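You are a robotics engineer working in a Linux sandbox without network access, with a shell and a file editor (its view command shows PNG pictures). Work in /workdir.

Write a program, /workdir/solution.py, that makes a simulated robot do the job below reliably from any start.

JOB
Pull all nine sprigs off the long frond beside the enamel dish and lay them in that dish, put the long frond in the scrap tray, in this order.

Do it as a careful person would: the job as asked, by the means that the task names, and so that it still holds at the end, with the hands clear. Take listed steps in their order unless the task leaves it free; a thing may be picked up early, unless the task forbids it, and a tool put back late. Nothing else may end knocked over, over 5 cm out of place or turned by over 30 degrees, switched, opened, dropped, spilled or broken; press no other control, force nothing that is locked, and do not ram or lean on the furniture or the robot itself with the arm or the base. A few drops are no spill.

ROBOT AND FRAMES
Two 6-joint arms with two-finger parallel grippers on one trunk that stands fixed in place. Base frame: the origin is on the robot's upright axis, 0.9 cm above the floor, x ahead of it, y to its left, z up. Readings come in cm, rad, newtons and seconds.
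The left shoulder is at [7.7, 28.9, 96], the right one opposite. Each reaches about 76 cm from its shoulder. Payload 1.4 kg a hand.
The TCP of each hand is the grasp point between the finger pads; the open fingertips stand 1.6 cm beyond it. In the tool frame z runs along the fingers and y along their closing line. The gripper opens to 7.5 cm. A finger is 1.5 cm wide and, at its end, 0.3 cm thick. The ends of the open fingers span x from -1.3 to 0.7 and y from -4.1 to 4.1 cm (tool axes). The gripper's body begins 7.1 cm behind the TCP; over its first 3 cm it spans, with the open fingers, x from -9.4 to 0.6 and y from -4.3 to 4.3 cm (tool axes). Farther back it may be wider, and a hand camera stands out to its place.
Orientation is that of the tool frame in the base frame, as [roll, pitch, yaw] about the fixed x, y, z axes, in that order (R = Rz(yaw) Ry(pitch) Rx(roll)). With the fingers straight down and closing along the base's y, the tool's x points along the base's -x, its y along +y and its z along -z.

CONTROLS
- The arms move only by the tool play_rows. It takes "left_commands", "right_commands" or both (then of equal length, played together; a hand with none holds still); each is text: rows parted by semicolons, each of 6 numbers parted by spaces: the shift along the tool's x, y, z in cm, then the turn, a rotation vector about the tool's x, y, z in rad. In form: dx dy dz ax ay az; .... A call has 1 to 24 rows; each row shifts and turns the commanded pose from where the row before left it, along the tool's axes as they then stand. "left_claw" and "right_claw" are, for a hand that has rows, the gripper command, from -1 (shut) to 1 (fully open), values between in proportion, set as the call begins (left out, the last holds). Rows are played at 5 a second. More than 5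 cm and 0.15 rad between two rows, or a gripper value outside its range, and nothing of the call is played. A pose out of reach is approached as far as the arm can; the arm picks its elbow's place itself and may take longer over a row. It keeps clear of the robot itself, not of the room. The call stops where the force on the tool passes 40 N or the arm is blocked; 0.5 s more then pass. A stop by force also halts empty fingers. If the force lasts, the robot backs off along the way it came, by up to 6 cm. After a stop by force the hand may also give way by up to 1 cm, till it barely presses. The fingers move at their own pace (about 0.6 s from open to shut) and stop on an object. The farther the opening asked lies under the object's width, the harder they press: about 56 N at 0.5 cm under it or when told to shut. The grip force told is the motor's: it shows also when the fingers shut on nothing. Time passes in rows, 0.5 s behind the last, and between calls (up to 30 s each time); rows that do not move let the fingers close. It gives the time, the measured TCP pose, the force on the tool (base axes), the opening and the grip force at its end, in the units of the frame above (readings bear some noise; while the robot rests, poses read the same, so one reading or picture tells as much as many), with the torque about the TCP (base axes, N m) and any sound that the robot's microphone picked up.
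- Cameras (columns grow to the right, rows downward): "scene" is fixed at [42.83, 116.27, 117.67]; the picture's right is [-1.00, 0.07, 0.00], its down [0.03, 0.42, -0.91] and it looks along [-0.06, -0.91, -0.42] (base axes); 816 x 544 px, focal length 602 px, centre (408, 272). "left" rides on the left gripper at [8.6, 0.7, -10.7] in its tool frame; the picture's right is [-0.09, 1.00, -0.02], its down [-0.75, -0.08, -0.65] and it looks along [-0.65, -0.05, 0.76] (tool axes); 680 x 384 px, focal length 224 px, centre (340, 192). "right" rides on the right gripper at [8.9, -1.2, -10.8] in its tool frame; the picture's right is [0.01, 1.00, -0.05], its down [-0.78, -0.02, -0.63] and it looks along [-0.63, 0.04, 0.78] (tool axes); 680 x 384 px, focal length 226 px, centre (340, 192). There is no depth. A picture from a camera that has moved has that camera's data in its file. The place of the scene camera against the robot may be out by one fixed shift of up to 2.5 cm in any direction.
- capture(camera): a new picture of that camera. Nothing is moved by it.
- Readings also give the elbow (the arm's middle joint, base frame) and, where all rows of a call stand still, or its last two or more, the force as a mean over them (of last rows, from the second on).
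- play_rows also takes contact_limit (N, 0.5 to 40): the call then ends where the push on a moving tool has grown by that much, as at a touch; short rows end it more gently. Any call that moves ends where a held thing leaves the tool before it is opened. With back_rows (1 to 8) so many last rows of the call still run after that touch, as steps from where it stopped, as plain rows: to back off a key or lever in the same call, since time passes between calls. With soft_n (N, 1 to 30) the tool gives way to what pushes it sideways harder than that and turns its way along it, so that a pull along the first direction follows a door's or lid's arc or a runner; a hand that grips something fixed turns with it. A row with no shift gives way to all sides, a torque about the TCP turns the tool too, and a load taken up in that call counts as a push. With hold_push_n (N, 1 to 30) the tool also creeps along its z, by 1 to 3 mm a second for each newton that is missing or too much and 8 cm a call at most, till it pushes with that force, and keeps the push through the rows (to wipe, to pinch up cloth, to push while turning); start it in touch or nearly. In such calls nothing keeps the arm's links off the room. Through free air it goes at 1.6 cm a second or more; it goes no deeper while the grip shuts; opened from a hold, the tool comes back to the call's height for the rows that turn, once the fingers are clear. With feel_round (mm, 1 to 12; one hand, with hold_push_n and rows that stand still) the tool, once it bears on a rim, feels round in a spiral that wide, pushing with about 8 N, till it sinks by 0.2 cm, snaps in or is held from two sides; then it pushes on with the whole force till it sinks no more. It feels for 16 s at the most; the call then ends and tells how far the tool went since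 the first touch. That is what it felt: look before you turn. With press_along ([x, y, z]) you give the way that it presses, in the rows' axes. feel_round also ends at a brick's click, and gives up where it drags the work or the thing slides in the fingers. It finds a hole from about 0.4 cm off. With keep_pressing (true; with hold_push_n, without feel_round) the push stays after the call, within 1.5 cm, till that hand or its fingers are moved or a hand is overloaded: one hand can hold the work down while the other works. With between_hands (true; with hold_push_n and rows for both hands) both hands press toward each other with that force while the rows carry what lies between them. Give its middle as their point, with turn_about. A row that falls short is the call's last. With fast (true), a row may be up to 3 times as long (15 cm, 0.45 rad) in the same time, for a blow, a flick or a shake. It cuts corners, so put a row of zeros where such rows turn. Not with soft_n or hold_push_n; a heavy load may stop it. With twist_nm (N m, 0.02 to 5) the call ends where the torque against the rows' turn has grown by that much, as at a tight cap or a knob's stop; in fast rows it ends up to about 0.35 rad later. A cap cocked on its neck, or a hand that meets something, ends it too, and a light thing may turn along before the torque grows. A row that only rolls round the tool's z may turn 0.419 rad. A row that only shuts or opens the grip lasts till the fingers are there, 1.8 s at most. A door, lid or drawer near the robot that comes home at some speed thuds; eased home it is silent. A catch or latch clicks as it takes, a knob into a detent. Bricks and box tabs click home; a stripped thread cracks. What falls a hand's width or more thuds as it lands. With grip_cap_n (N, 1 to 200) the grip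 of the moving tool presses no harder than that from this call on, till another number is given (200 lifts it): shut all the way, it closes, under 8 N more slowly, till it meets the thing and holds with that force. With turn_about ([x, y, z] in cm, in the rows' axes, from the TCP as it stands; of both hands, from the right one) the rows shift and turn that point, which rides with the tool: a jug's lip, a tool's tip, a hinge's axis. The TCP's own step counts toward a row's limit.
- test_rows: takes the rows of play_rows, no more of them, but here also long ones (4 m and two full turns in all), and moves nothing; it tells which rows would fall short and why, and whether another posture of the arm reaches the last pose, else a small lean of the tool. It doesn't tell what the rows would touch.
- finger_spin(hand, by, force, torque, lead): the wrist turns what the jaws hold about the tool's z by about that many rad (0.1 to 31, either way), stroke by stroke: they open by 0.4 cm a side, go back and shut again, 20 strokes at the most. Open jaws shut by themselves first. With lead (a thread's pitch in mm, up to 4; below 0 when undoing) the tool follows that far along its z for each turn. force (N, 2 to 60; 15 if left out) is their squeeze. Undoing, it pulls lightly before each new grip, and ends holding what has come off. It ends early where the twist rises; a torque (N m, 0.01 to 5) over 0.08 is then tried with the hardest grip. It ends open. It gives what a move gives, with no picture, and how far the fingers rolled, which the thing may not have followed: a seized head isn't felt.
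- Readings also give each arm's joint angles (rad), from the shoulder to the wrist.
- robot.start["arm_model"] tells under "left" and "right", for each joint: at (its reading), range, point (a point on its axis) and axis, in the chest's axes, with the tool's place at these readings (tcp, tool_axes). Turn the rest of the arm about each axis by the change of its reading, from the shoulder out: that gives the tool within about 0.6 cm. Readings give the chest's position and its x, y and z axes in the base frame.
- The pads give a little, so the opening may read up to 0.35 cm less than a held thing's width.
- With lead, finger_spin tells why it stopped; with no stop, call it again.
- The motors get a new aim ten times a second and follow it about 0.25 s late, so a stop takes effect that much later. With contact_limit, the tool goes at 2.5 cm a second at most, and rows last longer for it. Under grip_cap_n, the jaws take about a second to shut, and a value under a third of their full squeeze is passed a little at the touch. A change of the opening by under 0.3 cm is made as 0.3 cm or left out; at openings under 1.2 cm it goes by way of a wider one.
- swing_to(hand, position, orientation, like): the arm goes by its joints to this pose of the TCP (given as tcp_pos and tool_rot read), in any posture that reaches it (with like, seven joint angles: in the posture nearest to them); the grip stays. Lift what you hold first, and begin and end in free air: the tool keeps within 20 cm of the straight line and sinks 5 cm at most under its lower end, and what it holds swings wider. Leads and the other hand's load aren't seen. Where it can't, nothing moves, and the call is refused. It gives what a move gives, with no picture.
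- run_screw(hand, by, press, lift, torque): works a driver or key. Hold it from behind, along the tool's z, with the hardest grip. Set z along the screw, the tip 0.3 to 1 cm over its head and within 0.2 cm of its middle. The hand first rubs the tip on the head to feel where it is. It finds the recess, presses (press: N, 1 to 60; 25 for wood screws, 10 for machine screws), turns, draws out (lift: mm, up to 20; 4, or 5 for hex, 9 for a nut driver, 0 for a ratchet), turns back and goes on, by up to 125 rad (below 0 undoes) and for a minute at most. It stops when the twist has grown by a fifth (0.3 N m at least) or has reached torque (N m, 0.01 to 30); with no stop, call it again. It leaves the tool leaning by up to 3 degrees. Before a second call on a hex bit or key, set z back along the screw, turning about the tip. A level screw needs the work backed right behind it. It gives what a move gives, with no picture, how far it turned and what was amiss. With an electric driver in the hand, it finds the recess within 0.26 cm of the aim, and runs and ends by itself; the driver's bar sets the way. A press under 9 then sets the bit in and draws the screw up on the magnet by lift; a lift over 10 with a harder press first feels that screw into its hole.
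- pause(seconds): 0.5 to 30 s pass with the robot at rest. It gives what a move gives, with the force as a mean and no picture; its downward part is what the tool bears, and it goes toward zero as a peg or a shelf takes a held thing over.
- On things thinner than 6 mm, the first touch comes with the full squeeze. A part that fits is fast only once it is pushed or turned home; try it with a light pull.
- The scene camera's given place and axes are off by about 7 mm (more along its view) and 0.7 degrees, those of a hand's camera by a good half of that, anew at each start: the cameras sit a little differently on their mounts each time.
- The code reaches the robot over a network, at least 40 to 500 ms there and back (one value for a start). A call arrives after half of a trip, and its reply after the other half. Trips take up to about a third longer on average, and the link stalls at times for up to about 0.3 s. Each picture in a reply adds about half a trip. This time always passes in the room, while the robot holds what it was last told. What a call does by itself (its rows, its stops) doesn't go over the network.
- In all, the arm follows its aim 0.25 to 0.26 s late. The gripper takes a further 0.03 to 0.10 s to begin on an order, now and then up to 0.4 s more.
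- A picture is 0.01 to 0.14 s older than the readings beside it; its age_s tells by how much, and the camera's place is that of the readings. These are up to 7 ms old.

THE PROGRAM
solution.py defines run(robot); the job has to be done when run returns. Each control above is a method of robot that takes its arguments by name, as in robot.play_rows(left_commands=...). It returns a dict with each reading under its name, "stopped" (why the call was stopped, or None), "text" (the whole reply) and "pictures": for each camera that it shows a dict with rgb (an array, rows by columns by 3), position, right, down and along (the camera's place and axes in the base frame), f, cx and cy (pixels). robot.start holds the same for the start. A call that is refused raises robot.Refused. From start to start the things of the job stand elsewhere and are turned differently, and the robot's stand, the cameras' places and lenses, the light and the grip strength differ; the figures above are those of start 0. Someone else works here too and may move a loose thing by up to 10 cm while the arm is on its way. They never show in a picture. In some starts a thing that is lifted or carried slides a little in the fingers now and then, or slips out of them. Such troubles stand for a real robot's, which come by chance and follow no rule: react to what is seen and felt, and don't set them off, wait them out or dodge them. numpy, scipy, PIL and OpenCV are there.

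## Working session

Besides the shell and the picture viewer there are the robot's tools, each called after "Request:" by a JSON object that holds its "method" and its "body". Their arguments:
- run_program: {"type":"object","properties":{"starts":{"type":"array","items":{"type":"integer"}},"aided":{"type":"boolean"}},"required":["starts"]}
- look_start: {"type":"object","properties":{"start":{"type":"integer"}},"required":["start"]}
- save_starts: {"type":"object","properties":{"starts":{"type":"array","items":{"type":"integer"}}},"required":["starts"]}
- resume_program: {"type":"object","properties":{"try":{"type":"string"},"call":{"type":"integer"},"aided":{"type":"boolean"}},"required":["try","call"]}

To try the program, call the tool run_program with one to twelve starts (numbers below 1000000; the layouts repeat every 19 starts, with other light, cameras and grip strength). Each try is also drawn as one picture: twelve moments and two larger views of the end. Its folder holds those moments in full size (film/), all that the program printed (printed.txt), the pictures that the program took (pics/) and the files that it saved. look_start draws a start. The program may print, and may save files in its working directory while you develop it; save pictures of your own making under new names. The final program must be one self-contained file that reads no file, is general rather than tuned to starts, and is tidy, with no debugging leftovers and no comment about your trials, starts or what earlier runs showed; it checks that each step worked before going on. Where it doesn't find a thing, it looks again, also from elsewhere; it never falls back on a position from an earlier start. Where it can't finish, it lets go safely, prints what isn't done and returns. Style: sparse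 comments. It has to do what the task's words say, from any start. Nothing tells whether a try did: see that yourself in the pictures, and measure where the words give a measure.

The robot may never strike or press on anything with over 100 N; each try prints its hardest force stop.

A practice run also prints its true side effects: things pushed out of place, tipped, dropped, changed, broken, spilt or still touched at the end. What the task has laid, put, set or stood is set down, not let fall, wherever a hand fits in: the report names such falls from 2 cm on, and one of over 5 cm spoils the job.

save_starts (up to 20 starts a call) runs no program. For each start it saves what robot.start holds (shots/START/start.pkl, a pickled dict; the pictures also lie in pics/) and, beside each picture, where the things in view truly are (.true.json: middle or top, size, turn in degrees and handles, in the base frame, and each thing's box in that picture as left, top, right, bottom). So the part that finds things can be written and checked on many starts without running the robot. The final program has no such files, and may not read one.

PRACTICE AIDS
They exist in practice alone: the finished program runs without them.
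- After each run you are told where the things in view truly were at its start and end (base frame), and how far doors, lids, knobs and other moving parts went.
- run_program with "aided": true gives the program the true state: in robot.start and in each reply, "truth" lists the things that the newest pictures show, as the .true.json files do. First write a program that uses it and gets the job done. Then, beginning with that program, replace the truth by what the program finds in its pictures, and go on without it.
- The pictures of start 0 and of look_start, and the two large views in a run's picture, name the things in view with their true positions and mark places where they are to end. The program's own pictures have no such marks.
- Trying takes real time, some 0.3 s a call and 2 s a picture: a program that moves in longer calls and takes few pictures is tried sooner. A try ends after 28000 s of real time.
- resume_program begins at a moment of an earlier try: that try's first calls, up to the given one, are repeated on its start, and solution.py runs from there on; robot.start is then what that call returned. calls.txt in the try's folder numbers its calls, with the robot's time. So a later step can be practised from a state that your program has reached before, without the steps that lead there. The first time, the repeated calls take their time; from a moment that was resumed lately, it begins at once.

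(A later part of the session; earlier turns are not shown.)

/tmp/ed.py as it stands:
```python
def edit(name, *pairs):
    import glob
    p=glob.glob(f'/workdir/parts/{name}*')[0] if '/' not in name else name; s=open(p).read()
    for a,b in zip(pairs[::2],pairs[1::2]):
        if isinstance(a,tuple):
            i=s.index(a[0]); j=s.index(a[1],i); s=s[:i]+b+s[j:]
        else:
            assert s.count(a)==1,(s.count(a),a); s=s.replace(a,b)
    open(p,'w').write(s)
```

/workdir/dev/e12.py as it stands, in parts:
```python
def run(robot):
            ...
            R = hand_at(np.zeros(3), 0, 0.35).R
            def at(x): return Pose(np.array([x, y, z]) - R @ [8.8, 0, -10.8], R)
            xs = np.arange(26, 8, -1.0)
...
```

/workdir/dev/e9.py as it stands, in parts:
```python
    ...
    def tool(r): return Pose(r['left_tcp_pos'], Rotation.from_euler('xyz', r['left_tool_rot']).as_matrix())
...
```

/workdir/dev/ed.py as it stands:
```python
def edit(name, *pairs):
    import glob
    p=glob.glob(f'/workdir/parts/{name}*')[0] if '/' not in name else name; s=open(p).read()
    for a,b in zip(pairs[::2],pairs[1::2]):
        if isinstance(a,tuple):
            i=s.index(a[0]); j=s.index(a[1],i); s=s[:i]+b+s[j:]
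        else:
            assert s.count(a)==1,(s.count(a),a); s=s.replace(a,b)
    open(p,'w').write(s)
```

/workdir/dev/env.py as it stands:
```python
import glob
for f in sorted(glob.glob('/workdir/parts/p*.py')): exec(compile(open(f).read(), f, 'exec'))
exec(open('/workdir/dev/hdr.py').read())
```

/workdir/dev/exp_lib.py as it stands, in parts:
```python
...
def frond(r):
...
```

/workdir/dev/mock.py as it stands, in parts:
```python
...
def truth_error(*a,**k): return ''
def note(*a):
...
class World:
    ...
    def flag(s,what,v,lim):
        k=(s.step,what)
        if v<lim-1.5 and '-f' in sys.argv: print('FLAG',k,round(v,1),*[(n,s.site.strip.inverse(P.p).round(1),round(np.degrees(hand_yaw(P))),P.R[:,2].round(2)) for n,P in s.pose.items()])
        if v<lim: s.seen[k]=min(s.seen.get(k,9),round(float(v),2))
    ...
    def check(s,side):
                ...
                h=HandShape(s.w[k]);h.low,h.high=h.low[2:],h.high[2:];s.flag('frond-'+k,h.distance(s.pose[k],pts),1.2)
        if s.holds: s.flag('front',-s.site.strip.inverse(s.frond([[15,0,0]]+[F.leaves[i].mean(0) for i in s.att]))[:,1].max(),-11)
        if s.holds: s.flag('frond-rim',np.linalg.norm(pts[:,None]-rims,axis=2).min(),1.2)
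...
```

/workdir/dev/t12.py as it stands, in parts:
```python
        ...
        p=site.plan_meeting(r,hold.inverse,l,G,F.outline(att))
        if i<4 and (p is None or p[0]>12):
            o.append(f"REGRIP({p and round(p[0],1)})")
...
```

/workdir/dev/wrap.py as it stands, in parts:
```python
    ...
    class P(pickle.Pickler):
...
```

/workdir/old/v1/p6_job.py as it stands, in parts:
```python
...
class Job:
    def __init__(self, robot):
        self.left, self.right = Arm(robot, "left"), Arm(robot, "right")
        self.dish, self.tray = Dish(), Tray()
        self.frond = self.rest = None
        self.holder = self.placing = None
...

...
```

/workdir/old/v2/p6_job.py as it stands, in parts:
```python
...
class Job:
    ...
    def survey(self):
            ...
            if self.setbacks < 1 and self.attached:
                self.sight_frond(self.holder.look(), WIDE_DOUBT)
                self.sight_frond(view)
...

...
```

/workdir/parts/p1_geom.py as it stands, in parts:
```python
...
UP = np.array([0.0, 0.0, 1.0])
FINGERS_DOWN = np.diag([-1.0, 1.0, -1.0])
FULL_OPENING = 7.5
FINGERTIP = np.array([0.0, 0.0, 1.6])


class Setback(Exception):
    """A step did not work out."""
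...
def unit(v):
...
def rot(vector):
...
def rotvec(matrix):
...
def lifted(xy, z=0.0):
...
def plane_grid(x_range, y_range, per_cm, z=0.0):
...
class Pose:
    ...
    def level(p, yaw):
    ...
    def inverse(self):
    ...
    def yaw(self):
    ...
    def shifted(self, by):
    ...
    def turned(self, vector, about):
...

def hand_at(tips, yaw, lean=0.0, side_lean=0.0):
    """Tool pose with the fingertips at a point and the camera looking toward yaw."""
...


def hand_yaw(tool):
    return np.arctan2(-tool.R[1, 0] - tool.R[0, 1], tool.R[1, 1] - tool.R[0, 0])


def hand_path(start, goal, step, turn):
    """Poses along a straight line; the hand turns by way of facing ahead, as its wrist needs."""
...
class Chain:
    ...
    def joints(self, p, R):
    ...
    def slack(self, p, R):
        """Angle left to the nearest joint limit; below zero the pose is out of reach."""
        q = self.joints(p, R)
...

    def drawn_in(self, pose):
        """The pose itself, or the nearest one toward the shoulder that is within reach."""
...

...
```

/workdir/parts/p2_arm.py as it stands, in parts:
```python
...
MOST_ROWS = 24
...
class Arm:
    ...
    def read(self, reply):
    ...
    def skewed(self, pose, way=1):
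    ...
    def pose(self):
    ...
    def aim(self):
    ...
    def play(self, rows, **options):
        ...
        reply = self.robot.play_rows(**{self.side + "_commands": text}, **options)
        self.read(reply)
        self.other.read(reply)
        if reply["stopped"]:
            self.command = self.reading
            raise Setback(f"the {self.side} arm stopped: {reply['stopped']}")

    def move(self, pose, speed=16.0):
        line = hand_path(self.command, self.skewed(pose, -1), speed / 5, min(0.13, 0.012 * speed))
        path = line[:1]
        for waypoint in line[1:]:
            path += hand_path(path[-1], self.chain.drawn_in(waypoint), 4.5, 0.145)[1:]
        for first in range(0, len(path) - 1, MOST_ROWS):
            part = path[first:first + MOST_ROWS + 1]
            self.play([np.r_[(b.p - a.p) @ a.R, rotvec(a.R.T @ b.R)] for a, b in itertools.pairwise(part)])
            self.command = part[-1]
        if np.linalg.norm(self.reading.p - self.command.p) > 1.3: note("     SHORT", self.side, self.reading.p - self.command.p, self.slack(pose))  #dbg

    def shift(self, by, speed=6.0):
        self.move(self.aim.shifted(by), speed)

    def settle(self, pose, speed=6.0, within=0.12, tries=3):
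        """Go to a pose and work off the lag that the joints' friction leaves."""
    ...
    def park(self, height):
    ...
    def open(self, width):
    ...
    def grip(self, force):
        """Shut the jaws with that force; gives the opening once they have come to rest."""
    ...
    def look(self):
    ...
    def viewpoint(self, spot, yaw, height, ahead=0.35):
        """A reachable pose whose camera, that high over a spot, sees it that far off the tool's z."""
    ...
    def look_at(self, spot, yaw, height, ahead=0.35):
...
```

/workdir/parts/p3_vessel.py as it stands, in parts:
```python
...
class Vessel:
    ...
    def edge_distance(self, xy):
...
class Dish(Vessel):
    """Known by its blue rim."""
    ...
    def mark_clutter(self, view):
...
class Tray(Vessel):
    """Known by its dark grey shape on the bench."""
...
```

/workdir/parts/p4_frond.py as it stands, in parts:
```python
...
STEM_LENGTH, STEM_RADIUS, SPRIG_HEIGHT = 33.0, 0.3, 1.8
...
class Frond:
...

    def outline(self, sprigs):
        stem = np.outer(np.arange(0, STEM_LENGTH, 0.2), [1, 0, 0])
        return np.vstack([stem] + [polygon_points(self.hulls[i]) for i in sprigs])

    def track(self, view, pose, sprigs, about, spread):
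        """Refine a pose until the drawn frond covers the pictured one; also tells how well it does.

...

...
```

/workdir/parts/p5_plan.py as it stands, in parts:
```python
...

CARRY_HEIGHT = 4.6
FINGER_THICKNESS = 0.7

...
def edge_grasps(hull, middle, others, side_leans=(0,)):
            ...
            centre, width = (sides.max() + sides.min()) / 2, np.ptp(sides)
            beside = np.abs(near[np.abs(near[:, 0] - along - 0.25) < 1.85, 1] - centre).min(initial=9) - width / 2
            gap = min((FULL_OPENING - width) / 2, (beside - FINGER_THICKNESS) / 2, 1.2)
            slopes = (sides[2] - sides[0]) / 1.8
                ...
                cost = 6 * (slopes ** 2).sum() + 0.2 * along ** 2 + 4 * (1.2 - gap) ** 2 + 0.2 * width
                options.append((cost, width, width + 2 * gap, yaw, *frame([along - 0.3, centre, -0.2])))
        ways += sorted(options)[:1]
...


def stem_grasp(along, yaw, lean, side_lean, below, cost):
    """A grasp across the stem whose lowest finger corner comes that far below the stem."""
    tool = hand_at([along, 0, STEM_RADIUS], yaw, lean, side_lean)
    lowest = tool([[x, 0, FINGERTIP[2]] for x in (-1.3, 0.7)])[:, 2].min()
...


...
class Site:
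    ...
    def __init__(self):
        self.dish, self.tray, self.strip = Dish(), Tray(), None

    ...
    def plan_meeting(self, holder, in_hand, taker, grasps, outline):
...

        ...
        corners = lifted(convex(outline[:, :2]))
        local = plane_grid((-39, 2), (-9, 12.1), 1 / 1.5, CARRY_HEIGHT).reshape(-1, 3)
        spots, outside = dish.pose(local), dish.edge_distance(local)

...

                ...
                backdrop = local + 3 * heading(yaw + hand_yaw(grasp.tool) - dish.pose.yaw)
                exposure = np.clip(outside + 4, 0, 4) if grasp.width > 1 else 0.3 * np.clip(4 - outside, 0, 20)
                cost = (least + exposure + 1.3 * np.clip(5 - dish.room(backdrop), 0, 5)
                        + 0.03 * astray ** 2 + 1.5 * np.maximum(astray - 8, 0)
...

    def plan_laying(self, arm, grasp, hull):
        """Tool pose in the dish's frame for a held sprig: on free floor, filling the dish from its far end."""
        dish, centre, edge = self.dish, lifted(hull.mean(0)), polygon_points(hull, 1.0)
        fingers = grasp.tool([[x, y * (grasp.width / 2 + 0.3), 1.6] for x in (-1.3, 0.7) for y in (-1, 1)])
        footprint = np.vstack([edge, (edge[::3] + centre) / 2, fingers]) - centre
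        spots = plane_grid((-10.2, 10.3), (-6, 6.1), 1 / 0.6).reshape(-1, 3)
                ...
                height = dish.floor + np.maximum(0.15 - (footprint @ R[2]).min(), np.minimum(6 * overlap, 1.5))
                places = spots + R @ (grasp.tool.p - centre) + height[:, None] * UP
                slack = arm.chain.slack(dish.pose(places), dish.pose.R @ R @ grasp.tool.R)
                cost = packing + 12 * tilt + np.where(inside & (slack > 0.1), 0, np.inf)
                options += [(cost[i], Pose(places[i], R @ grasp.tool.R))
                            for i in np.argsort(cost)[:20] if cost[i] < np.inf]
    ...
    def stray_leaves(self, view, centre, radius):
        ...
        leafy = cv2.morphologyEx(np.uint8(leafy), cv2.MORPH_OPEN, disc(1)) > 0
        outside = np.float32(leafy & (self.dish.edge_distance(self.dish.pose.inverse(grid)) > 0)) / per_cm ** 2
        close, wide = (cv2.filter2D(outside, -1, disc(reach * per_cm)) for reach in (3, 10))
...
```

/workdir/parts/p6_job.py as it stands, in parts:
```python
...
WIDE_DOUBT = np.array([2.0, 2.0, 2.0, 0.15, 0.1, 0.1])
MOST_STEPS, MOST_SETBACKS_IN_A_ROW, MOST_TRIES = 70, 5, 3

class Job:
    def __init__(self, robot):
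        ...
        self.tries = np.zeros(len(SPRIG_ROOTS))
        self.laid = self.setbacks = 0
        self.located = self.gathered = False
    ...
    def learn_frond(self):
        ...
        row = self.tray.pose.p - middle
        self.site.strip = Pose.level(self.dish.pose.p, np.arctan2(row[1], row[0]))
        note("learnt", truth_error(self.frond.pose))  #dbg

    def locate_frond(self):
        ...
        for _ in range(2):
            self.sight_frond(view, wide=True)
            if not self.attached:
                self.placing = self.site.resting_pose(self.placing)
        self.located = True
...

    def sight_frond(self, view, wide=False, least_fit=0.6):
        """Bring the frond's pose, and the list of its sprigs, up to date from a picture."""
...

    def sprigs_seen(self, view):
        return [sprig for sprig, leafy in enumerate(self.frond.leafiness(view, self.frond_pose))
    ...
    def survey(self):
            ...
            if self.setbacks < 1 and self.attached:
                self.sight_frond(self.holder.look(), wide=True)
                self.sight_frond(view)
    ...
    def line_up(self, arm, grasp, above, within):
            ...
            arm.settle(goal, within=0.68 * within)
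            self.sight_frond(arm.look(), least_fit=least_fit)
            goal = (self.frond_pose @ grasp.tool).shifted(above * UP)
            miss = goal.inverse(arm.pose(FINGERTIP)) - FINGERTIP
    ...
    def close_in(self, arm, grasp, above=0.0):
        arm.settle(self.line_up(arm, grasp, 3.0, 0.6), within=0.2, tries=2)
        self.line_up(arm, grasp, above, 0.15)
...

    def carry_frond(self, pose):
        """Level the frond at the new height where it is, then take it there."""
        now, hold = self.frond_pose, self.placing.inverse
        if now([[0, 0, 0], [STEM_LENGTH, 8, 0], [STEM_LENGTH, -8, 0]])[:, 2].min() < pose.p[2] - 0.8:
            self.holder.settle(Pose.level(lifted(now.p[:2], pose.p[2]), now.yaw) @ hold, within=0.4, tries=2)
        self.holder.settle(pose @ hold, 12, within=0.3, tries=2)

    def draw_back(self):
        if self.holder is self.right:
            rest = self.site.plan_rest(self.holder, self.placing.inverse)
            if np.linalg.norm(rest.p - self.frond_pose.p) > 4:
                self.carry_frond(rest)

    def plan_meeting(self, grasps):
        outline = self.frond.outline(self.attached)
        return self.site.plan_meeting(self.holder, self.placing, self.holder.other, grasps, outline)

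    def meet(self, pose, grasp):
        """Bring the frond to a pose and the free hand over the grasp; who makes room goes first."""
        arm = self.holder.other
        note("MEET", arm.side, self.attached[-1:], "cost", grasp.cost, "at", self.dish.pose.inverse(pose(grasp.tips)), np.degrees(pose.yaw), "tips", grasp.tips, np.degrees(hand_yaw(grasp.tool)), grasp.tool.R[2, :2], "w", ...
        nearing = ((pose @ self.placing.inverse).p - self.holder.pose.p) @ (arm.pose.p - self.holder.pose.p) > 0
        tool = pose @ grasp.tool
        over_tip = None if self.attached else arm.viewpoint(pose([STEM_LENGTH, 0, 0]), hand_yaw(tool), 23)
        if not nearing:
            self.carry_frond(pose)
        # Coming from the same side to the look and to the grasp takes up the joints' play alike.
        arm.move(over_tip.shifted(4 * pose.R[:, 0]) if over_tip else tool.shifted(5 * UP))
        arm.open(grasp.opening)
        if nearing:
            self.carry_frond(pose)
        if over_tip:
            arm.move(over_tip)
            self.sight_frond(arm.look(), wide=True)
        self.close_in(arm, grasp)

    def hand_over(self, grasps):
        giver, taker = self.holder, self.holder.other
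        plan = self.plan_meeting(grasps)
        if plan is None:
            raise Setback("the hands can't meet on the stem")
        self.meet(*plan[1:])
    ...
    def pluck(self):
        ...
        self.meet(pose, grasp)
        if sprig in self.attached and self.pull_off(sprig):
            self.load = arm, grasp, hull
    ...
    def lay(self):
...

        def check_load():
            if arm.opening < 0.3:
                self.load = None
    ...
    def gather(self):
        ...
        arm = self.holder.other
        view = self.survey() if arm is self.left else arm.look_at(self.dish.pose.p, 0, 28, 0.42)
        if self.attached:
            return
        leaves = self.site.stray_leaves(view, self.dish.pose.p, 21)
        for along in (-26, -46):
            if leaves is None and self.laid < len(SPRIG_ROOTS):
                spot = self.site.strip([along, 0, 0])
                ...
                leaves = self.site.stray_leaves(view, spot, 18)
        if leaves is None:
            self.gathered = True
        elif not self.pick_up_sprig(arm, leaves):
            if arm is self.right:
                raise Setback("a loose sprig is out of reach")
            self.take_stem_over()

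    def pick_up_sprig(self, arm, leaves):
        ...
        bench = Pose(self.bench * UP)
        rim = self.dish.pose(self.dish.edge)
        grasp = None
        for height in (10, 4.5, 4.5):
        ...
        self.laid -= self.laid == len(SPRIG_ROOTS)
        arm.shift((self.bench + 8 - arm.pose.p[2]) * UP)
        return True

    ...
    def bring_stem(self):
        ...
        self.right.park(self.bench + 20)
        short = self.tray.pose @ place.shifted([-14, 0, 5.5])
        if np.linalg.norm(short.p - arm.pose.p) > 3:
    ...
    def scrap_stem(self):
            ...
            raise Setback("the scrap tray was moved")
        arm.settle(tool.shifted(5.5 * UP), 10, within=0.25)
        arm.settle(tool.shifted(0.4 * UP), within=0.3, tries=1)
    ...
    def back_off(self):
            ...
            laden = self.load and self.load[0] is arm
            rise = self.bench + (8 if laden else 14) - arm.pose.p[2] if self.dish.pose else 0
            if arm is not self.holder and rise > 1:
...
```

```bash
cd /workdir; cat > /tmp/ed1.py <<'E'
exec(open('/workdir/dev/ed.py').read())
edit('p1',
'FINGERTIP = np.array([0.0, 0.0, 1.6])\n',
'''# Places in the tool frame.
FINGERTIP, FINGER_POINT = np.array([0.0, 0.0, 1.6]), np.array([0.7, 0.0, 1.6])
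PAD, CAMERA = np.array([-0.6, 0.0, -0.2]), np.array([8.8, 0.0, -10.8])
''',
('def hand_at(', 'def hand_yaw'),
'''def hand_at(spot, yaw, lean=0.0, side_lean=0.0, part=FINGERTIP):
    """Tool pose with a part of the hand at a spot and the camera looking toward yaw."""
    R = rot(yaw * UP) @ rot([side_lean, 0, 0]) @ rot([0, -lean, 0]) @ FINGERS_DOWN
    return Pose(spot - R @ part, R)


def squared(tool):
    """The tool rolled about its pads so that both fingers are at one height."""
    across = tool.R[:, 1]
    return tool.turned(np.cross(across, unit(across * [1, 1, 0])), tool(PAD))


def hovering(tool, z):
    return tool.shifted((z - tool(FINGER_POINT)[2]) * UP)


''',
('        """Angle left to the nearest joint', '    def drawn_in'),
'''        """Angle left to the nearest joint limit or to the robot's chest; below zero the pose is out of reach."""
        q, camera = self.joints(p, R), p + R @ CAMERA - self.base
        off_chest = np.maximum(camera[..., 0] - 12, camera[..., 2] + 8.5) / 12
        return np.minimum(np.minimum(q - self.low, self.high - q).min(-1), off_chest)

''')
edit('p2',
('        self.read(reply)\n        self.other', '    def shift('),
'''        self.read(reply)
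        self.other.read(reply)
        for row in rows:
            self.command = self.command @ Pose(row[:3], rot(row[3:]))
        if reply["stopped"] or "out of reach" in reply["text"]:
            note("     SHORT", reply["stopped"] or [line for line in reply["text"].splitlines() if "out of reach" in line][0][55:])  #dbg
            self.command = self.reading
        if reply["stopped"]:
            raise Setback(f"the {self.side} arm stopped: {reply['stopped']}")

    def move(self, pose, speed=16.0, via=()):
        path = [self.command]
        for goal in (*via, pose):
            for waypoint in hand_path(path[-1], self.skewed(goal, -1), speed / 5, min(0.13, 0.012 * speed))[1:]:
                path += hand_path(path[-1], self.chain.drawn_in(waypoint), 4.5, 0.145)[1:]
        rows = [np.r_[(b.p - a.p) @ a.R, rotvec(a.R.T @ b.R)] for a, b in itertools.pairwise(path)]
        for first in range(0, len(rows), MOST_ROWS):
            self.play(rows[first:first + MOST_ROWS])
        if np.linalg.norm(self.reading.p - self.command.p) > 1.4: note("     SHORT", self.side, self.reading.p - self.command.p, self.slack(pose))  #dbg

''',
'R @ [8.8, 0, -10.8], R)', 'R @ CAMERA, R)')
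edit('p4',
('    def outline(', '    def track'),
'''    def outline(self, sprigs):
        """Points along the top of the stem and round the top of the given sprigs."""
        stem = lifted(np.outer(np.arange(0, STEM_LENGTH, 0.2), [1, 0]), 2 * STEM_RADIUS)
        return np.vstack([stem] + [polygon_points(self.hulls[i]) + SPRIG_HEIGHT * UP for i in sprigs])

''')
edit('p5',
'CARRY_HEIGHT = 4.6\n', '''# Heights over the bench: of a held frond, and of fingertips that cross the dish's rim or stay inside it.
CARRY_HEIGHT, CROSSING_HEIGHT, HOVER_HEIGHT = 4.6, 4.3, 3.5
''',
'''            beside = np.abs(near[np.abs(near[:, 0] - along - 0.25) < 1.85, 1] - centre).min(initial=9) - width / 2
''','''            abreast = np.abs(near[:, 0] - along) < 1.25 + 0.4 * near[:, 2]
            beside = np.abs(near[abreast, 1] - centre).min(initial=9) - width / 2
''',
('                options.append((cost, width, width + 2', '\n\ndef stem_grasp'),
'''                options.append((cost, width, width + 2 * gap, yaw, *frame([along, centre, 1.0])))
        ways += sorted(options)[:1]
    return [Grasp(hand_at(spot, yaw, lean, side_lean, PAD), width, opening, cost + lean + 30 * side_lean ** 2)
            for cost, width, opening, yaw, *spot in sorted(ways)[:12]
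            for lean, side_lean in itertools.product((0.25, 0.4, 0.55, 0.7), side_leans)]
''',
'''        local = plane_grid((-39, 2), (-9, 12.1), 1 / 1.5, CARRY_HEIGHT).reshape(-1, 3)
''','''        for_sprig = any(grasp.width > 1 for grasp in grasps)
        height = CARRY_HEIGHT if for_sprig else max(CARRY_HEIGHT, CROSSING_HEIGHT - hold(FINGER_POINT)[2])
        local = plane_grid((-39, 2), (-9, 12.1), 1 / 1.5, height).reshape(-1, 3)
''',
'''                exposure = np.clip(outside + 4, 0, 4) if grasp.width > 1 else 0.3 * np.clip(4 - outside, 0, 20)
''','''                exposure = np.clip(outside + 5, 0, 5) if for_sprig else 0.3 * np.clip(4 - outside, 0, 20)
                holding = dish.pose.inverse(butts + R @ hold(FINGER_POINT))
                exposure += 6 * (dish.edge_distance(holding) < 2) * (holding[:, 2] < CROSSING_HEIGHT - 0.1)
''',
'''    def plan_laying(self, arm, grasp, hull):''','''    def plan_laying(self, arm, grasp, hull):''',
'''        fingers = grasp.tool([[x, y * (grasp.width / 2 + 0.3), 1.6] for x in (-1.3, 0.7) for y in (-1, 1)])
''','''        hold = squared(grasp.tool)
        fingers = hold([[x, y * (grasp.width / 2 + 0.3), 1.6] for x in (-1.3, 0.7) for y in (-1, 1)])
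''',
'''                places = spots + R @ (grasp.tool.p - centre) + height[:, None] * UP
                slack = arm.chain.slack(dish.pose(places), dish.pose.R @ R @ grasp.tool.R)
''','''                places = spots + R @ (hold.p - centre) + height[:, None] * UP
                slack = arm.chain.slack(dish.pose(places), dish.pose.R @ R @ hold.R)
''',
'Pose(places[i], R @ grasp.tool.R))','Pose(places[i], R @ hold.R))')
E
python3 /tmp/ed1.py; sed -i 's/if i<4 and (p is None/if i<6 and hold.R[0,2]<.6 and (p is None/' dev/t12.py; (python3 dev/t12.py 0 1 2 3 4 5 6 7 8 > /tmp/a.txt & python3 dev/t12.py 9 10 11 12 13 14 15 16 17 18 > /tmp/b.txt; wait); cat /tmp/a.txt /tmp/b.txt | sed -E 's/ +/ /g; s/\| stem.*\) ([0-9]+s)/\1/; s/ \| / /g; s/\. / /g; s/\.\]/]/g'
```

```text
0 hold 2.1 [-0.3 -0.04 -0.95] 8:2.1 rest[-24 1] 7:3.5 6:3.8 5:2.7 4:2.9 REGRIP(None) 1.3 0.4 3:2.2 2:3.4 1:4.2 at[-9 3] fy95 y-117 s-0.15 ap3.4 0:5.1 at[-9 1] fy107 y125 s0.15 ap3.4 rest[-26 -7] 14s
1 hold 2.1 [ 0.52 0 -0.85] 8:2.0 rest[-24 -2] 7:3.4 6:3.7 5:2.1 4:2.5 3:2.1 2:3.0 REGRIP(None) 1.0 0.5 1:4.5 at[-9 4] fy117 y98 s0.00 ap2.2 0:5.2 at[-10 -4] fy87 y-81 s-0.15 ap2.7 rest[-26 -8] 10s
2 hold 2.1 [ 0.43 0 -0.9 ] 8:2.0 rest[-24 -0] 7:3.4 6:3.7 5:2.2 4:2.5 3:2.2 2:3.1 REGRIP(None) 0.7 0.4 1:4.9 at[-9 4] fy118 y98 s0.00 ap2.2 0:4.9 at[-10 -2] fy124 y128 s0.00 ap3.8 rest[-24 -3] 13s
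3 hold 2.1 [ 0.52 0 -0.85] 8:2.0 rest[-24 1] 7:3.5 6:3.7 5:2.2 4:2.5 3:2.2 2:3.1 REGRIP(None) 1.0 0.4 1:4.2 at[-9 4] fy100 y-117 s-0.15 ap3.4 0:6.6 at[-11 2] fy118 y128 s0.00 ap3.8 rest[-25 -1] 14s
4 hold 2.1 [-0.52 -0.03 -0.85] 8:2.3 rest[-24 -3] 7:3.6 6:4.1 5:4.3 4:3.5 REGRIP(None) 2.1 0.5 3:2.4 2:4.6 1:4.6 at[-9 -2] fy85 y-117 s-0.15 ap3.4 0:4.5 at[-9 -4] fy85 y-79 s-0.15 ap2.5 rest[-22 -11] 13s
5 hold 2.1 [ 0.52 0 -0.85] 8:2.1 rest[-23 7] 7:3.5 6:3.8 5:2.3 4:2.6 3:2.5 2:3.1 REGRIP(None) 0.9 0.4 1:5.4 at[-10 6] fy99 y-117 s-0.15 ap3.4 0:4.7 at[-9 3] fy111 y128 s0.00 ap2.9 rest[-23 7] 12s
6 hold 2.1 [ 0.3 0 -0.96] 8:2.0 rest[-24 2] 7:3.4 6:3.7 5:2.2 4:2.5 3:3.5 2:3.9 REGRIP(None) 1.1 0.4 1:4.9 at[-9 4] fy121 y98 s0.00 ap2.2 0:5.0 at[-10 0] fy127 y128 s0.00 ap3.8 rest[-24 2] 10s
7 hold 2.1 [ 0.52 0 -0.85] 8:2.0 rest[-24 5] 7:3.4 6:3.7 5:2.2 4:2.5 3:2.2 2:3.2 REGRIP(None) 0.8 0.4 1:5.0 at[-9 4] fy105 y-120 s0.00 ap2.8 0:4.5 at[-9 3] fy117 y128 s0.00 ap3.8 rest[-24 2] 12s
8 hold 2.1 [ 0.05 0 -1 ] 8:2.1 rest[-24 1] 7:3.5 6:3.8 5:2.3 4:2.6 3:6.6 2:5.6 REGRIP(None) None None 1 NONE 9s
9 hold 2.1 [ 0.52 0 -0.85] 8:2.0 rest[-24 -3] 7:3.4 6:3.7 5:2.2 4:2.5 3:2.2 2:3.0 REGRIP(None) 0.7 0.4 1:5.3 at[-9 4] fy106 y-117 s-0.15 ap3.4 0:4.9 at[-9 -3] fy118 y125 s0.15 ap3.4 rest[-24 -5] 13s
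10 hold 2.1 [ 0.52 0 -0.85] 8:1.8 rest[-24 2] 7:3.2 6:3.4 5:1.8 4:2.1 3:1.7 2:2.6 REGRIP(None) 0.4 0.3 1:4.9 at[-10 4] fy98 y-117 s-0.15 ap3.4 0:4.9 at[-10 -2] fy122 y128 s0.00 ap2.9 rest[-24 -0] 10s
11 hold 2.1 [-0.39 -0.04 -0.92] 8:3.0 rest[-24 2] 7:7.3 6:4.7 5:8.3 4:8.0 REGRIP(None) 1.1 0.5 3:3.8 2:4.8 1:8.8 at[-39 4] fy79 y-117 s-0.15 ap3.4 0:8.5 at[-26 -0] fy97 y-74 s-0.15 ap3.2 rest[-24 2] 30s
12 hold 2.1 [-0.34 -0 -0.94] 8:2.1 rest[-24 1] 7:3.5 6:3.8 5:3.4 4:3.1 REGRIP(None) 1.3 0.4 3:2.2 2:3.5 1:4.5 at[-9 0] fy95 y-117 s-0.15 ap3.4 0:6.3 at[-9 3] fy113 y118 s0.15 ap3.1 rest[-25 -4] 13s
13 hold 2.1 [ 0.52 0 -0.85] 8:1.9 rest[-24 4] 7:3.3 6:3.5 5:1.9 4:2.2 3:1.8 2:2.7 REGRIP(None) 0.5 0.4 1:4.2 at[-9 1] fy104 y-117 s-0.15 ap3.4 0:4.2 at[-9 -0] fy122 y128 s0.00 ap2.9 rest[-24 1] 8s
14 hold 2.1 [ 0.52 0 -0.85] 8:2.0 rest[-24 5] 7:3.4 6:3.7 5:2.1 4:2.5 3:2.2 2:3.2 REGRIP(None) 0.8 0.5 1:5.0 at[-9 4] fy103 y-120 s0.00 ap2.8 0:4.0 at[-9 2] fy115 y128 s0.00 ap2.9 rest[-24 2] 13s
15 hold 2.1 [ 0.1 0 -1 ] 8:1.8 rest[-24 1] 7:3.1 6:3.4 5:1.8 4:2.1 3:4.4 2:4.0 REGRIP(None) 4.4 0.3 1:3.6 at[-9 3] fy106 y-117 s-0.15 ap3.4 0:3.9 at[-9 2] fy112 y128 s0.00 ap3.8 rest[-25 -5] 8s
16 hold 2.1 [ 0.52 0 -0.85] 8:2.0 rest[-24 -4] 7:3.5 6:3.7 5:2.2 4:2.5 3:2.3 2:3.1 REGRIP(None) 0.7 0.4 1:5.5 at[-9 4] fy108 y-117 s-0.15 ap3.4 0:5.1 at[-9 -2] fy114 y126 s0.15 ap2.8 rest[-23 -7] 15s
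17 hold 2.1 [ 0.2 0 -0.98] 8:1.8 rest[-24 1] 7:3.2 6:3.5 5:1.8 4:2.2 3:3.6 2:3.6 REGRIP(None) 1.2 0.3 1:3.8 at[-9 1] fy104 y-117 s-0.15 ap3.4 0:3.9 at[-9 1] fy110 y128 s0.00 ap3.8 rest[-24 -1] 8s
18 hold 2.1 [-0.2 -0 -0.98] 8:2.2 rest[-24 -0] 7:3.6 6:3.9 5:2.3 4:3.1 REGRIP(None) 1.0 0.3 3:2.2 2:3.5 1:4.2 at[-9 3] fy96 y-117 s-0.15 ap3.4 0:5.3 at[-10 -4] fy96 y-80 s-0.15 ap2.6 rest[-25 -6] 14s
```

```bash
cd /workdir; cat > /tmp/ed2.py <<'E'
exec(open('/workdir/dev/ed.py').read())
edit('p6',
'''MOST_STEPS, MOST''','''# Which of these a picture of the bare stem can tell.
FROM_ABOVE, FROM_BEHIND, FROM_ASIDE = np.maximum([[1, 1, 0, 0, 0, 1], [0, 1, 0, 0, 0, 1], [1, 1, 0, 0, 1, 0]], 0.02)
MOST_STEPS, MOST''',
'''            self.sight_frond(view, wide=True)
            if not self.attached:
                self.placing''','''            if self.attached:
                self.sight_frond(view, WIDE_DOUBT)
            else:
                self.sight_stem(view, WIDE_DOUBT * FROM_ABOVE)
                self.placing''',
('    def sight_frond(', '    def sprigs_seen'),
'''    def sight(self, view, doubt, guesses, least_fit):
        """Bring the frond's pose up to date from a picture; guesses are lists of the sprigs that it may have."""
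        self.check_hold()
        about = self.placing.inverse(FINGERTIP) if self.holder else STEM_MIDDLE
        for sprigs in guesses:
            pose, fit = self.frond.track(view, self.frond_pose, sprigs, about, doubt)
            note("    sight", fit, "x", self.frond.last[0][:3], np.degrees(self.frond.last[0][3:]).round(1), truth_error(pose), "tilt", np.degrees(pose.R[2, :2]).round(1))  #dbg
            if fit > least_fit:
                return self.set_frond(pose, self.holder)
        raise Setback("the frond isn't where it was expected")

    def sight_stem(self, view, doubt):
        self.dish.mark_clutter(view)
        self.sight(view, doubt, [[]], 0.55)

    def sight_frond(self, view, doubt=SLIGHT_DOUBT, least_fit=0.6):
        self.dish.mark_clutter(view)
        guesses = [self.attached] + [self.sprigs_seen(view)] * bool(self.holder)
        self.sight(view, doubt * (1 if guesses[-1] else FROM_BEHIND), guesses, least_fit)
        if self.sprigs_seen(view) != self.attached: note("ATTACHED", self.attached, "->", self.sprigs_seen(view), self.frond.leafiness(view, self.frond_pose))  #dbg
        self.attached = self.sprigs_seen(view)

''',
'self.sight_frond(self.holder.look(), wide=True)', 'self.sight_frond(self.holder.look(), WIDE_DOUBT)',
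'''            self.sight_frond(arm.look(), least_fit=least_fit)
''','''            if arm is self.left and grasp.width < 1:
                self.sight_stem(arm.look(), SLIGHT_DOUBT * FROM_BEHIND)
            else:
                self.sight_frond(arm.look(), least_fit=least_fit)
''',
('    def carry_frond(', '    def plan_meeting'),
'''    def carry_frond(self, pose):
        """Level the frond at the new height where it is, then take it there."""
        now, hold = self.frond_pose, self.placing.inverse
        if now([[0, 0, 0], [STEM_LENGTH, 8, 0], [STEM_LENGTH, -8, 0]])[:, 2].min() < pose.p[2] - 0.7:
            self.holder.settle(Pose.level(lifted(now.p[:2], pose.p[2]), now.yaw) @ hold, within=0.3, tries=2)
        self.holder.settle(pose @ hold, 12, within=0.3, tries=2)

    def draw_back(self, through=None):
        """Take the frond away from the dish; given a spot, the stem keeps running through that."""
        if self.holder is not self.right:
            return
        now, hold = self.frond_pose, self.placing.inverse
        rest = self.site.plan_rest(self.holder, hold)
        if through is not None:
            way = [Pose.level(butt, np.arctan2(*(through - butt)[1::-1])) @ hold
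                   for butt in np.linspace(now.p, rest.p, 7)[1:]]
            self.holder.move(way[-1], 12, way[:-1])
        elif np.linalg.norm(rest.p - now.p) > 4:
            self.carry_frond(rest)

''',
('        over_tip = None if self.attached', '    def hand_over'),
'''        over_tip = None
        if arm is self.left and grasp.width < 1:
            over_tip = arm.viewpoint(pose([STEM_LENGTH, 0, 0]), hand_yaw(tool), 23)
            tool = pose @ hand_at([STEM_LENGTH - 5, 6, 3], -np.pi / 2, 0.6)
        if not nearing:
            self.carry_frond(pose)
        arm.move(tool.shifted(6 * UP))
        arm.open(grasp.opening)
        if nearing:
            self.carry_frond(pose)
        if over_tip:
            self.sight_stem(arm.look(), WIDE_DOUBT * FROM_ASIDE)
            # Coming from the same side to the look and to the grasp takes up the joints' play alike.
            arm.move(over_tip, via=[over_tip.shifted(4 * pose.R[:, 0])])
            self.sight_stem(arm.look(), WIDE_DOUBT * FROM_ABOVE)
        self.close_in(arm, grasp)

''',
'self.line_up(arm, grasp, 3.0, 0.6)', 'self.line_up(arm, grasp, 3.6 - above, 0.6)',
('        if sprig in self.attached and self.pull_off', '        check_load()\n        note("   release"'),
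'''        if sprig not in self.attached:
            raise Setback("the next sprig is no longer on the frond")
        outward = self.frond_pose.R @ lifted(unit(SPRIG_MIDDLES[sprig] - SPRIG_ROOTS[sprig]))
        away = squared(arm.aim).shifted(2.4 * outward)
        self.pull_off(sprig, grasp, outward)
        self.load = arm, grasp, hull
        arm.move(away, 6, [Pose(lifted(away.p[:2], arm.aim.p[2]), arm.aim.R)])
        self.tries[sprig] = MOST_TRIES
        self.draw_back(self.frond_pose(grasp.tips * [1, -0.4, 0]))

    def pull_off(self, sprig, grasp, outward):
        """Pinch the sprig between the left fingers and pull it up, or else outward, till it pops off."""
        arm = self.left
        start, pops = arm.aim, arm.pops
        effort = self.tries[sprig] = min(self.tries[sprig] + 1, MOST_TRIES)
        with contextlib.suppress(Setback):
            arm.grip(SPRIG_GRIP * effort)
            width = arm.opening  #dbg
            for pull in ((0.9 + 1.1 * effort) * UP, 0 * UP, (3 + effort / 2) * outward):
                if arm.pops == pops and not arm.empty:
                    arm.move(start.shifted(pull), 3)
            note("   width", width, arm.opening, "pull", arm.aim.p - start.p)  #dbg
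        if arm.pops > pops or (arm.empty and effort > 1):
            self.attached.remove(sprig)
        if arm.pops == pops or arm.empty:
            arm.open(grasp.opening)
            raise Setback("no sprig came away in the fingers")

    def lay(self):
        arm, grasp, hull = self.load

        def check_load():
            if arm.opening < 0.3:
                self.load = None
                raise Setback("a sprig slipped out of the hand")

        check_load()
        self.draw_back()
        if self.holder is None:
            arm.other.park(self.bench + 20)
        place = self.site.plan_laying(arm, grasp, hull)
        if place is None:
            raise Setback("no place in the dish is within reach")
        note("  LAY", place(FINGERTIP), np.degrees(hand_yaw(self.dish.pose @ place)), place.R[2, 2])  #dbg
        planned = self.dish.pose @ place
        if self.dish.edge_distance(self.dish.pose.inverse(arm.pose.p)) > -3.5:
            arm.settle(hovering(squared(arm.aim), self.bench + CROSSING_HEIGHT), within=0.5, tries=1)
            arm.move(hovering(planned, self.bench + CROSSING_HEIGHT), 12)
        arm.settle(hovering(planned, self.bench + HOVER_HEIGHT), 12, within=0.6)
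        self.follow_dish(arm, arm.look())
        tool = self.dish.pose @ place
        if np.linalg.norm(tool.p - planned.p) > 2.5:
            raise Setback("the dish was moved")
        arm.settle(hovering(tool, self.bench + HOVER_HEIGHT), within=0.35, tries=2)
        arm.settle(tool, within=0.3, tries=1)
''',
'''        view = self.survey() if arm is self.left else arm.look_at(self.dish.pose.p, 0, 28, 0.42)
''','''        if arm is self.left:
            view = self.survey()
        else:
            view = arm.look_at(self.dish.pose.p, 0, 28, 0.42)
            self.follow_dish(arm, view)
''',
'''        if leaves is None:
            self.gathered = True
        elif not self.pick_up_sprig(arm, leaves):
            if arm is self.right:
                raise Setback("a loose sprig is out of reach")
            self.take_stem_over()
''','''        self.searches += 1
        if leaves is not None and self.searches < MOST_SEARCHES:
            if self.pick_up_sprig(arm, leaves):
                return
            if arm is self.left:
                return self.take_stem_over()
        if leaves is not None:
            print("Not done: a sprig outside the dish couldn't be picked up.")
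        self.gathered = True
''',
'self.laid = self.setbacks = 0', 'self.laid = self.setbacks = self.searches = 0',
'MOST_TRIES = 70, 5, 3', 'MOST_TRIES, MOST_SEARCHES = 70, 5, 3, 6',
'''        rim = self.dish.pose(self.dish.edge)
''','''        rim = bench.inverse(self.dish.pose(self.dish.edge))
''',
'''        arm.shift((self.bench + 8 - arm.pose.p[2]) * UP)
''','''        arm.move(hovering(arm.aim, self.bench + CROSSING_HEIGHT), 6)
''',
'place.shifted([-14, 0, 5.5])','place.shifted([-14, 0, 4.6])',
'arm.settle(tool.shifted(5.5 * UP), 10','arm.settle(tool.shifted(4.6 * UP), 10',
'(8 if laden else 14)', '(6 if laden else 14)',
'''        self.site.strip = Pose.level(self.dish.pose.p, np.arctan2(row[1], row[0]))
''','''        self.site.strip = Pose.level(self.dish.pose.p, np.arctan2(row[1], row[0]))
        self.site.near_end = self.site.strip.inverse(self.frond.pose.p)[0]
''')
edit('p5',
'self.dish, self.tray, self.strip = Dish(), Tray(), None','self.dish, self.tray = Dish(), Tray()\n        self.strip = self.near_end = None',
'''        outside = np.float32(leafy & (self.dish''','''        leafy &= self.strip.inverse(grid)[..., 0] > self.near_end + 4
        outside = np.float32(leafy & (self.dish''')
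edit('/workdir/dev/mock.py',
"        if s.holds: s.flag('front'", """        if s.holds and side=='right' and 'left' in s.carry and s.carry['left'][0] in s.loose:
            s.flag('frond-finger',min(np.linalg.norm((pts-s.pose['left']([0,y*2.2,0]))[:,:2],axis=1).min() for y in(-1,1)),2.0)
        for y in(-1,1):
            q=P([.7,y*s.w[side]/2,1.6]);d=s.site.dish.pose.inverse(q)
            if abs(s.site.dish.edge_distance(d)+.3)<.9: s.flag('tip-rim '+side,d[2]-2.9,1.2)
        if s.holds: s.flag('front'""")
E
python3 /tmp/ed2.py && (python3 dev/mock.py none 0 1 2 3 4 5 6 7 8 > /tmp/a.txt & python3 dev/mock.py none 9 10 11 12 13 14 15 16 17 18 > /tmp/b.txt; wait); cat /tmp/a.txt /tmp/b.txt | cut -c1-300
```

```text
0 in dish 9 stem -2.4 regrips 1 403s 229 calls 72 pics cpu 15 pluck/front:-15.68 lay/front:-12.76 pluck/frond-left:0.45 pluck/bowl left:-1.39
1 in dish 9 stem -2.4 regrips 1 387s 226 calls 72 pics cpu 15 learn_frond/bowl right:-4.48 pluck/frond-left:1.12 pluck/bowl left:-1.65
2 in dish 9 stem -2.4 regrips 1 391s 225 calls 72 pics cpu 16 learn_frond/bowl right:-2.86 pluck/bowl left:-1.72 lay/bowl left:-1.66 pluck/bowl frond:-1.89 pluck/frond-left:0.63
3 in dish 9 stem -2.4 regrips 1 393s 227 calls 72 pics cpu 15 pick_up_frond/frond-rim:1.19 pluck/bowl left:-1.95 lay/bowl left:-1.66 pluck/frond-left:0.77 pluck/tip-rim left:0.73
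4 in dish 9 stem -2.4 regrips 1 404s 228 calls 72 pics cpu 18 pluck/hands:1.95 pluck/frond-left:-0.09 pluck/reach left:-1.11 pluck/front:-17.29 lay/front:-14.74
5 in dish 9 stem -2.4 regrips 1 393s 228 calls 72 pics cpu 12 pluck/bowl left:-1.33 pluck/frond-left:0.63
6 in dish 9 stem -2.4 regrips 1 401s 226 calls 72 pics cpu 13 learn_frond/bowl right:-2.44 pluck/bowl left:-1.02 lay/bowl left:-0.51 pluck/frond-left:0.77 scrap_stem/bowl left:-3.38
7 in dish 9 stem -2.4 regrips 1 396s 229 calls 72 pics cpu 13 pluck/bowl left:-0.93 pluck/frond-left:0.77
8 in dish 9 stem -2.4 regrips 1 396s 225 calls 72 pics cpu 11 pluck/bowl left:-0.87 pluck/hands:1.65 pluck/frond-left:0.63
9 in dish 9 stem -2.4 regrips 1 387s 227 calls 72 pics cpu 16 learn_frond/bowl right:-1.37 pick_up_frond/frond-rim:1.13 lay/bowl left:-2.58 pluck/bowl left:-1.91 pluck/frond-left:0.63 scrap_stem/bowl left:-1.28
10 in dish 9 stem -2.4 regrips 1 388s 226 calls 72 pics cpu 12 pluck/bowl left:-1.18 lay/bowl left:-0.58 pluck/frond-left:0.63
11 in dish 9 stem -2.4 regrips 1 390s 236 calls 72 pics cpu 30 pluck/tip-rim left:0.88 pluck/frond-left:-1.25 pluck/front:-11.14 lay/front:-11.14 pluck/bowl left:-1.1 lay/bowl left:-0.69
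12 in dish 9 stem -2.4 regrips 1 400s 229 calls 72 pics cpu 16 pluck/frond-left:-1.12 pluck/front:-11.03
13 in dish 9 stem -2.4 regrips 1 387s 225 calls 72 pics cpu 12 learn_frond/bowl right:-4.38 pick_up_frond/bowl frond:-0.66 pluck/bowl left:-1.68 lay/bowl left:-0.85 pluck/frond-left:0.63
14 in dish 9 stem -2.4 regrips 1 393s 229 calls 72 pics cpu 13 pick_up_frond/bowl frond:-0.74 pluck/bowl left:-0.85 pluck/frond-left:0.77
15 in dish 9 stem -2.4 regrips 1 394s 225 calls 72 pics cpu 12 pluck/bowl left:-2.56 pluck/frond-left:0.63
16 in dish 9 stem -2.4 regrips 1 392s 223 calls 72 pics cpu 13 pluck/bowl left:-1.71 lay/bowl left:-1.95 pluck/frond-left:0.63
17 in dish 9 stem -2.4 regrips 1 395s 228 calls 72 pics cpu 11 pluck/frond-left:0.63 pluck/bowl left:-0.75
18 in dish 9 stem -2.4 regrips 1 395s 225 calls 72 pics cpu 15 pick_up_frond/front:-13.02 pluck/front:-11.78 pluck/frond-left:0.44 lay/front:-11.78
```

```bash
cd /workdir; sed -i "s/print('FLAG',k,round(v,1),/print('FLAG',k,len(s.att),round(v,1),/" dev/mock.py; python3 dev/mock.py none 4 9 12 15 -f | grep -v learn_ | awk '{k=$2 $3 $4 $5} k!=p {print; n=0} k==p {n++} {p=k}' | cut -c1-200
```

```text
FLAG ('pluck', 'front') 3 -13.0 ('left', array([-5.7,  6.9,  5.4]), -29, array([ 0.34, -0.19, -0.92])) ('right', array([-49.4,  10.4,   5.8]), -99, array([ 0.12,  0.74, -0.66]))
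FLAG ('pluck', 'front') 3 -14.5 ('left', array([-5.7,  6.9,  5.4]), -29, array([ 0.34, -0.19, -0.92])) ('right', array([-50.3,  11.9,   5.8]), -99, array([ 0.12,  0.74, -0.66]))
FLAG ('pluck', 'front') 2 -13.2 ('left', array([-6.4, -3.4,  5.3]), 10, array([ 0.63,  0.11, -0.76])) ('right', array([-46.5,   9.7,   5.9]), -94, array([ 0.06,  0.75, -0.66]))
FLAG ('pluck', 'front') 2 -14.7 ('left', array([-6.4, -3.4,  5.3]), 10, array([ 0.63,  0.11, -0.76])) ('right', array([-47.6,  11.2,   5.9]), -95, array([ 0.06,  0.75, -0.66]))
FLAG ('pluck', 'front') 2 -15.9 ('left', array([-6.4, -3.4,  5.3]), 10, array([ 0.63,  0.11, -0.76])) ('right', array([-48.5,  12.5,   5.8]), -95, array([ 0.06,  0.75, -0.66]))
FLAG ('pluck', 'front') 2 -17.3 ('left', array([-6.4, -3.4,  5.3]), 10, array([ 0.63,  0.11, -0.76])) ('right', array([-49.3,  13.9,   5.8]), -95, array([ 0.06,  0.75, -0.66]))
FLAG ('lay', 'front') 2 -14.7 ('left', array([-6.4, -3.4,  5.3]), 10, array([ 0.63,  0.11, -0.76])) ('right', array([-50.1,  12.1,   5.9]), -100, array([ 0.13,  0.74, -0.66]))
FLAG ('pluck', 'front') 0 -12.6 ('left', array([-7.9, -3.4,  5.3]), 2, array([ 0.64,  0.03, -0.76])) ('right', array([-49.3,  13.9,   5.8]), -94, array([ 0.06,  0.75, -0.66]))
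4 in dish 9 stem -2.4 regrips 1 404s 228 calls 72 pics cpu 20 pluck/hands:1.95 pluck/frond-left:-0.09 pluck/reach left:-1.11 pluck/front:-17.29 lay/front:-14.74
FLAG ('lay', 'bowl left') 0 -2.1 ('left', array([-5.5, -5.8,  6. ]), -12, array([ 0.39, -0.06, -0.92])) ('right', array([-55.9,   3.1,   5.8]), -89, array([-0.01,  0.75, -0.66]))
FLAG ('pluck', 'frond-left') 3 -0.4 ('left', array([-9.2, -3.6,  5.3]), 15, array([ 0.62,  0.17, -0.76])) ('right', array([-24.4,   1.1,   6.1]), -97, array([ 0.09,  0.75, -0.66]))
FLAG ('pluck', 'frond-left') 2 -0.4 ('left', array([-8.3, -5.8,  6.3]), 15, array([ 0.62,  0.17, -0.76])) ('right', array([-24.4,   1.1,   6.1]), -97, array([ 0.09,  0.75, -0.66]))
FLAG ('pluck', 'frond-left') 2 -1.1 ('left', array([-8.3, -5.8,  5.3]), 15, array([ 0.62,  0.17, -0.76])) ('right', array([-24.4,   1.1,   6.1]), -97, array([ 0.09,  0.75, -0.66]))
12 in dish 9 stem -2.4 regrips 1 400s 229 calls 72 pics cpu 18 pluck/frond-left:-1.12 pluck/front:-11.03
FLAG ('pluck', 'bowl left') 0 -2.6 ('left', array([-6.7, -1. ,  7.3]), -120, array([-0.33, -0.56, -0.76])) ('right', array([-17.9,   3.7,   6.1]), -68, array([-0.28,  0.7 , -0.66]))
15 in dish 9 stem -2.4 regrips 1 394s 225 calls 72 pics cpu 15 pluck/bowl left:-2.56 pluck/frond-left:0.63
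```

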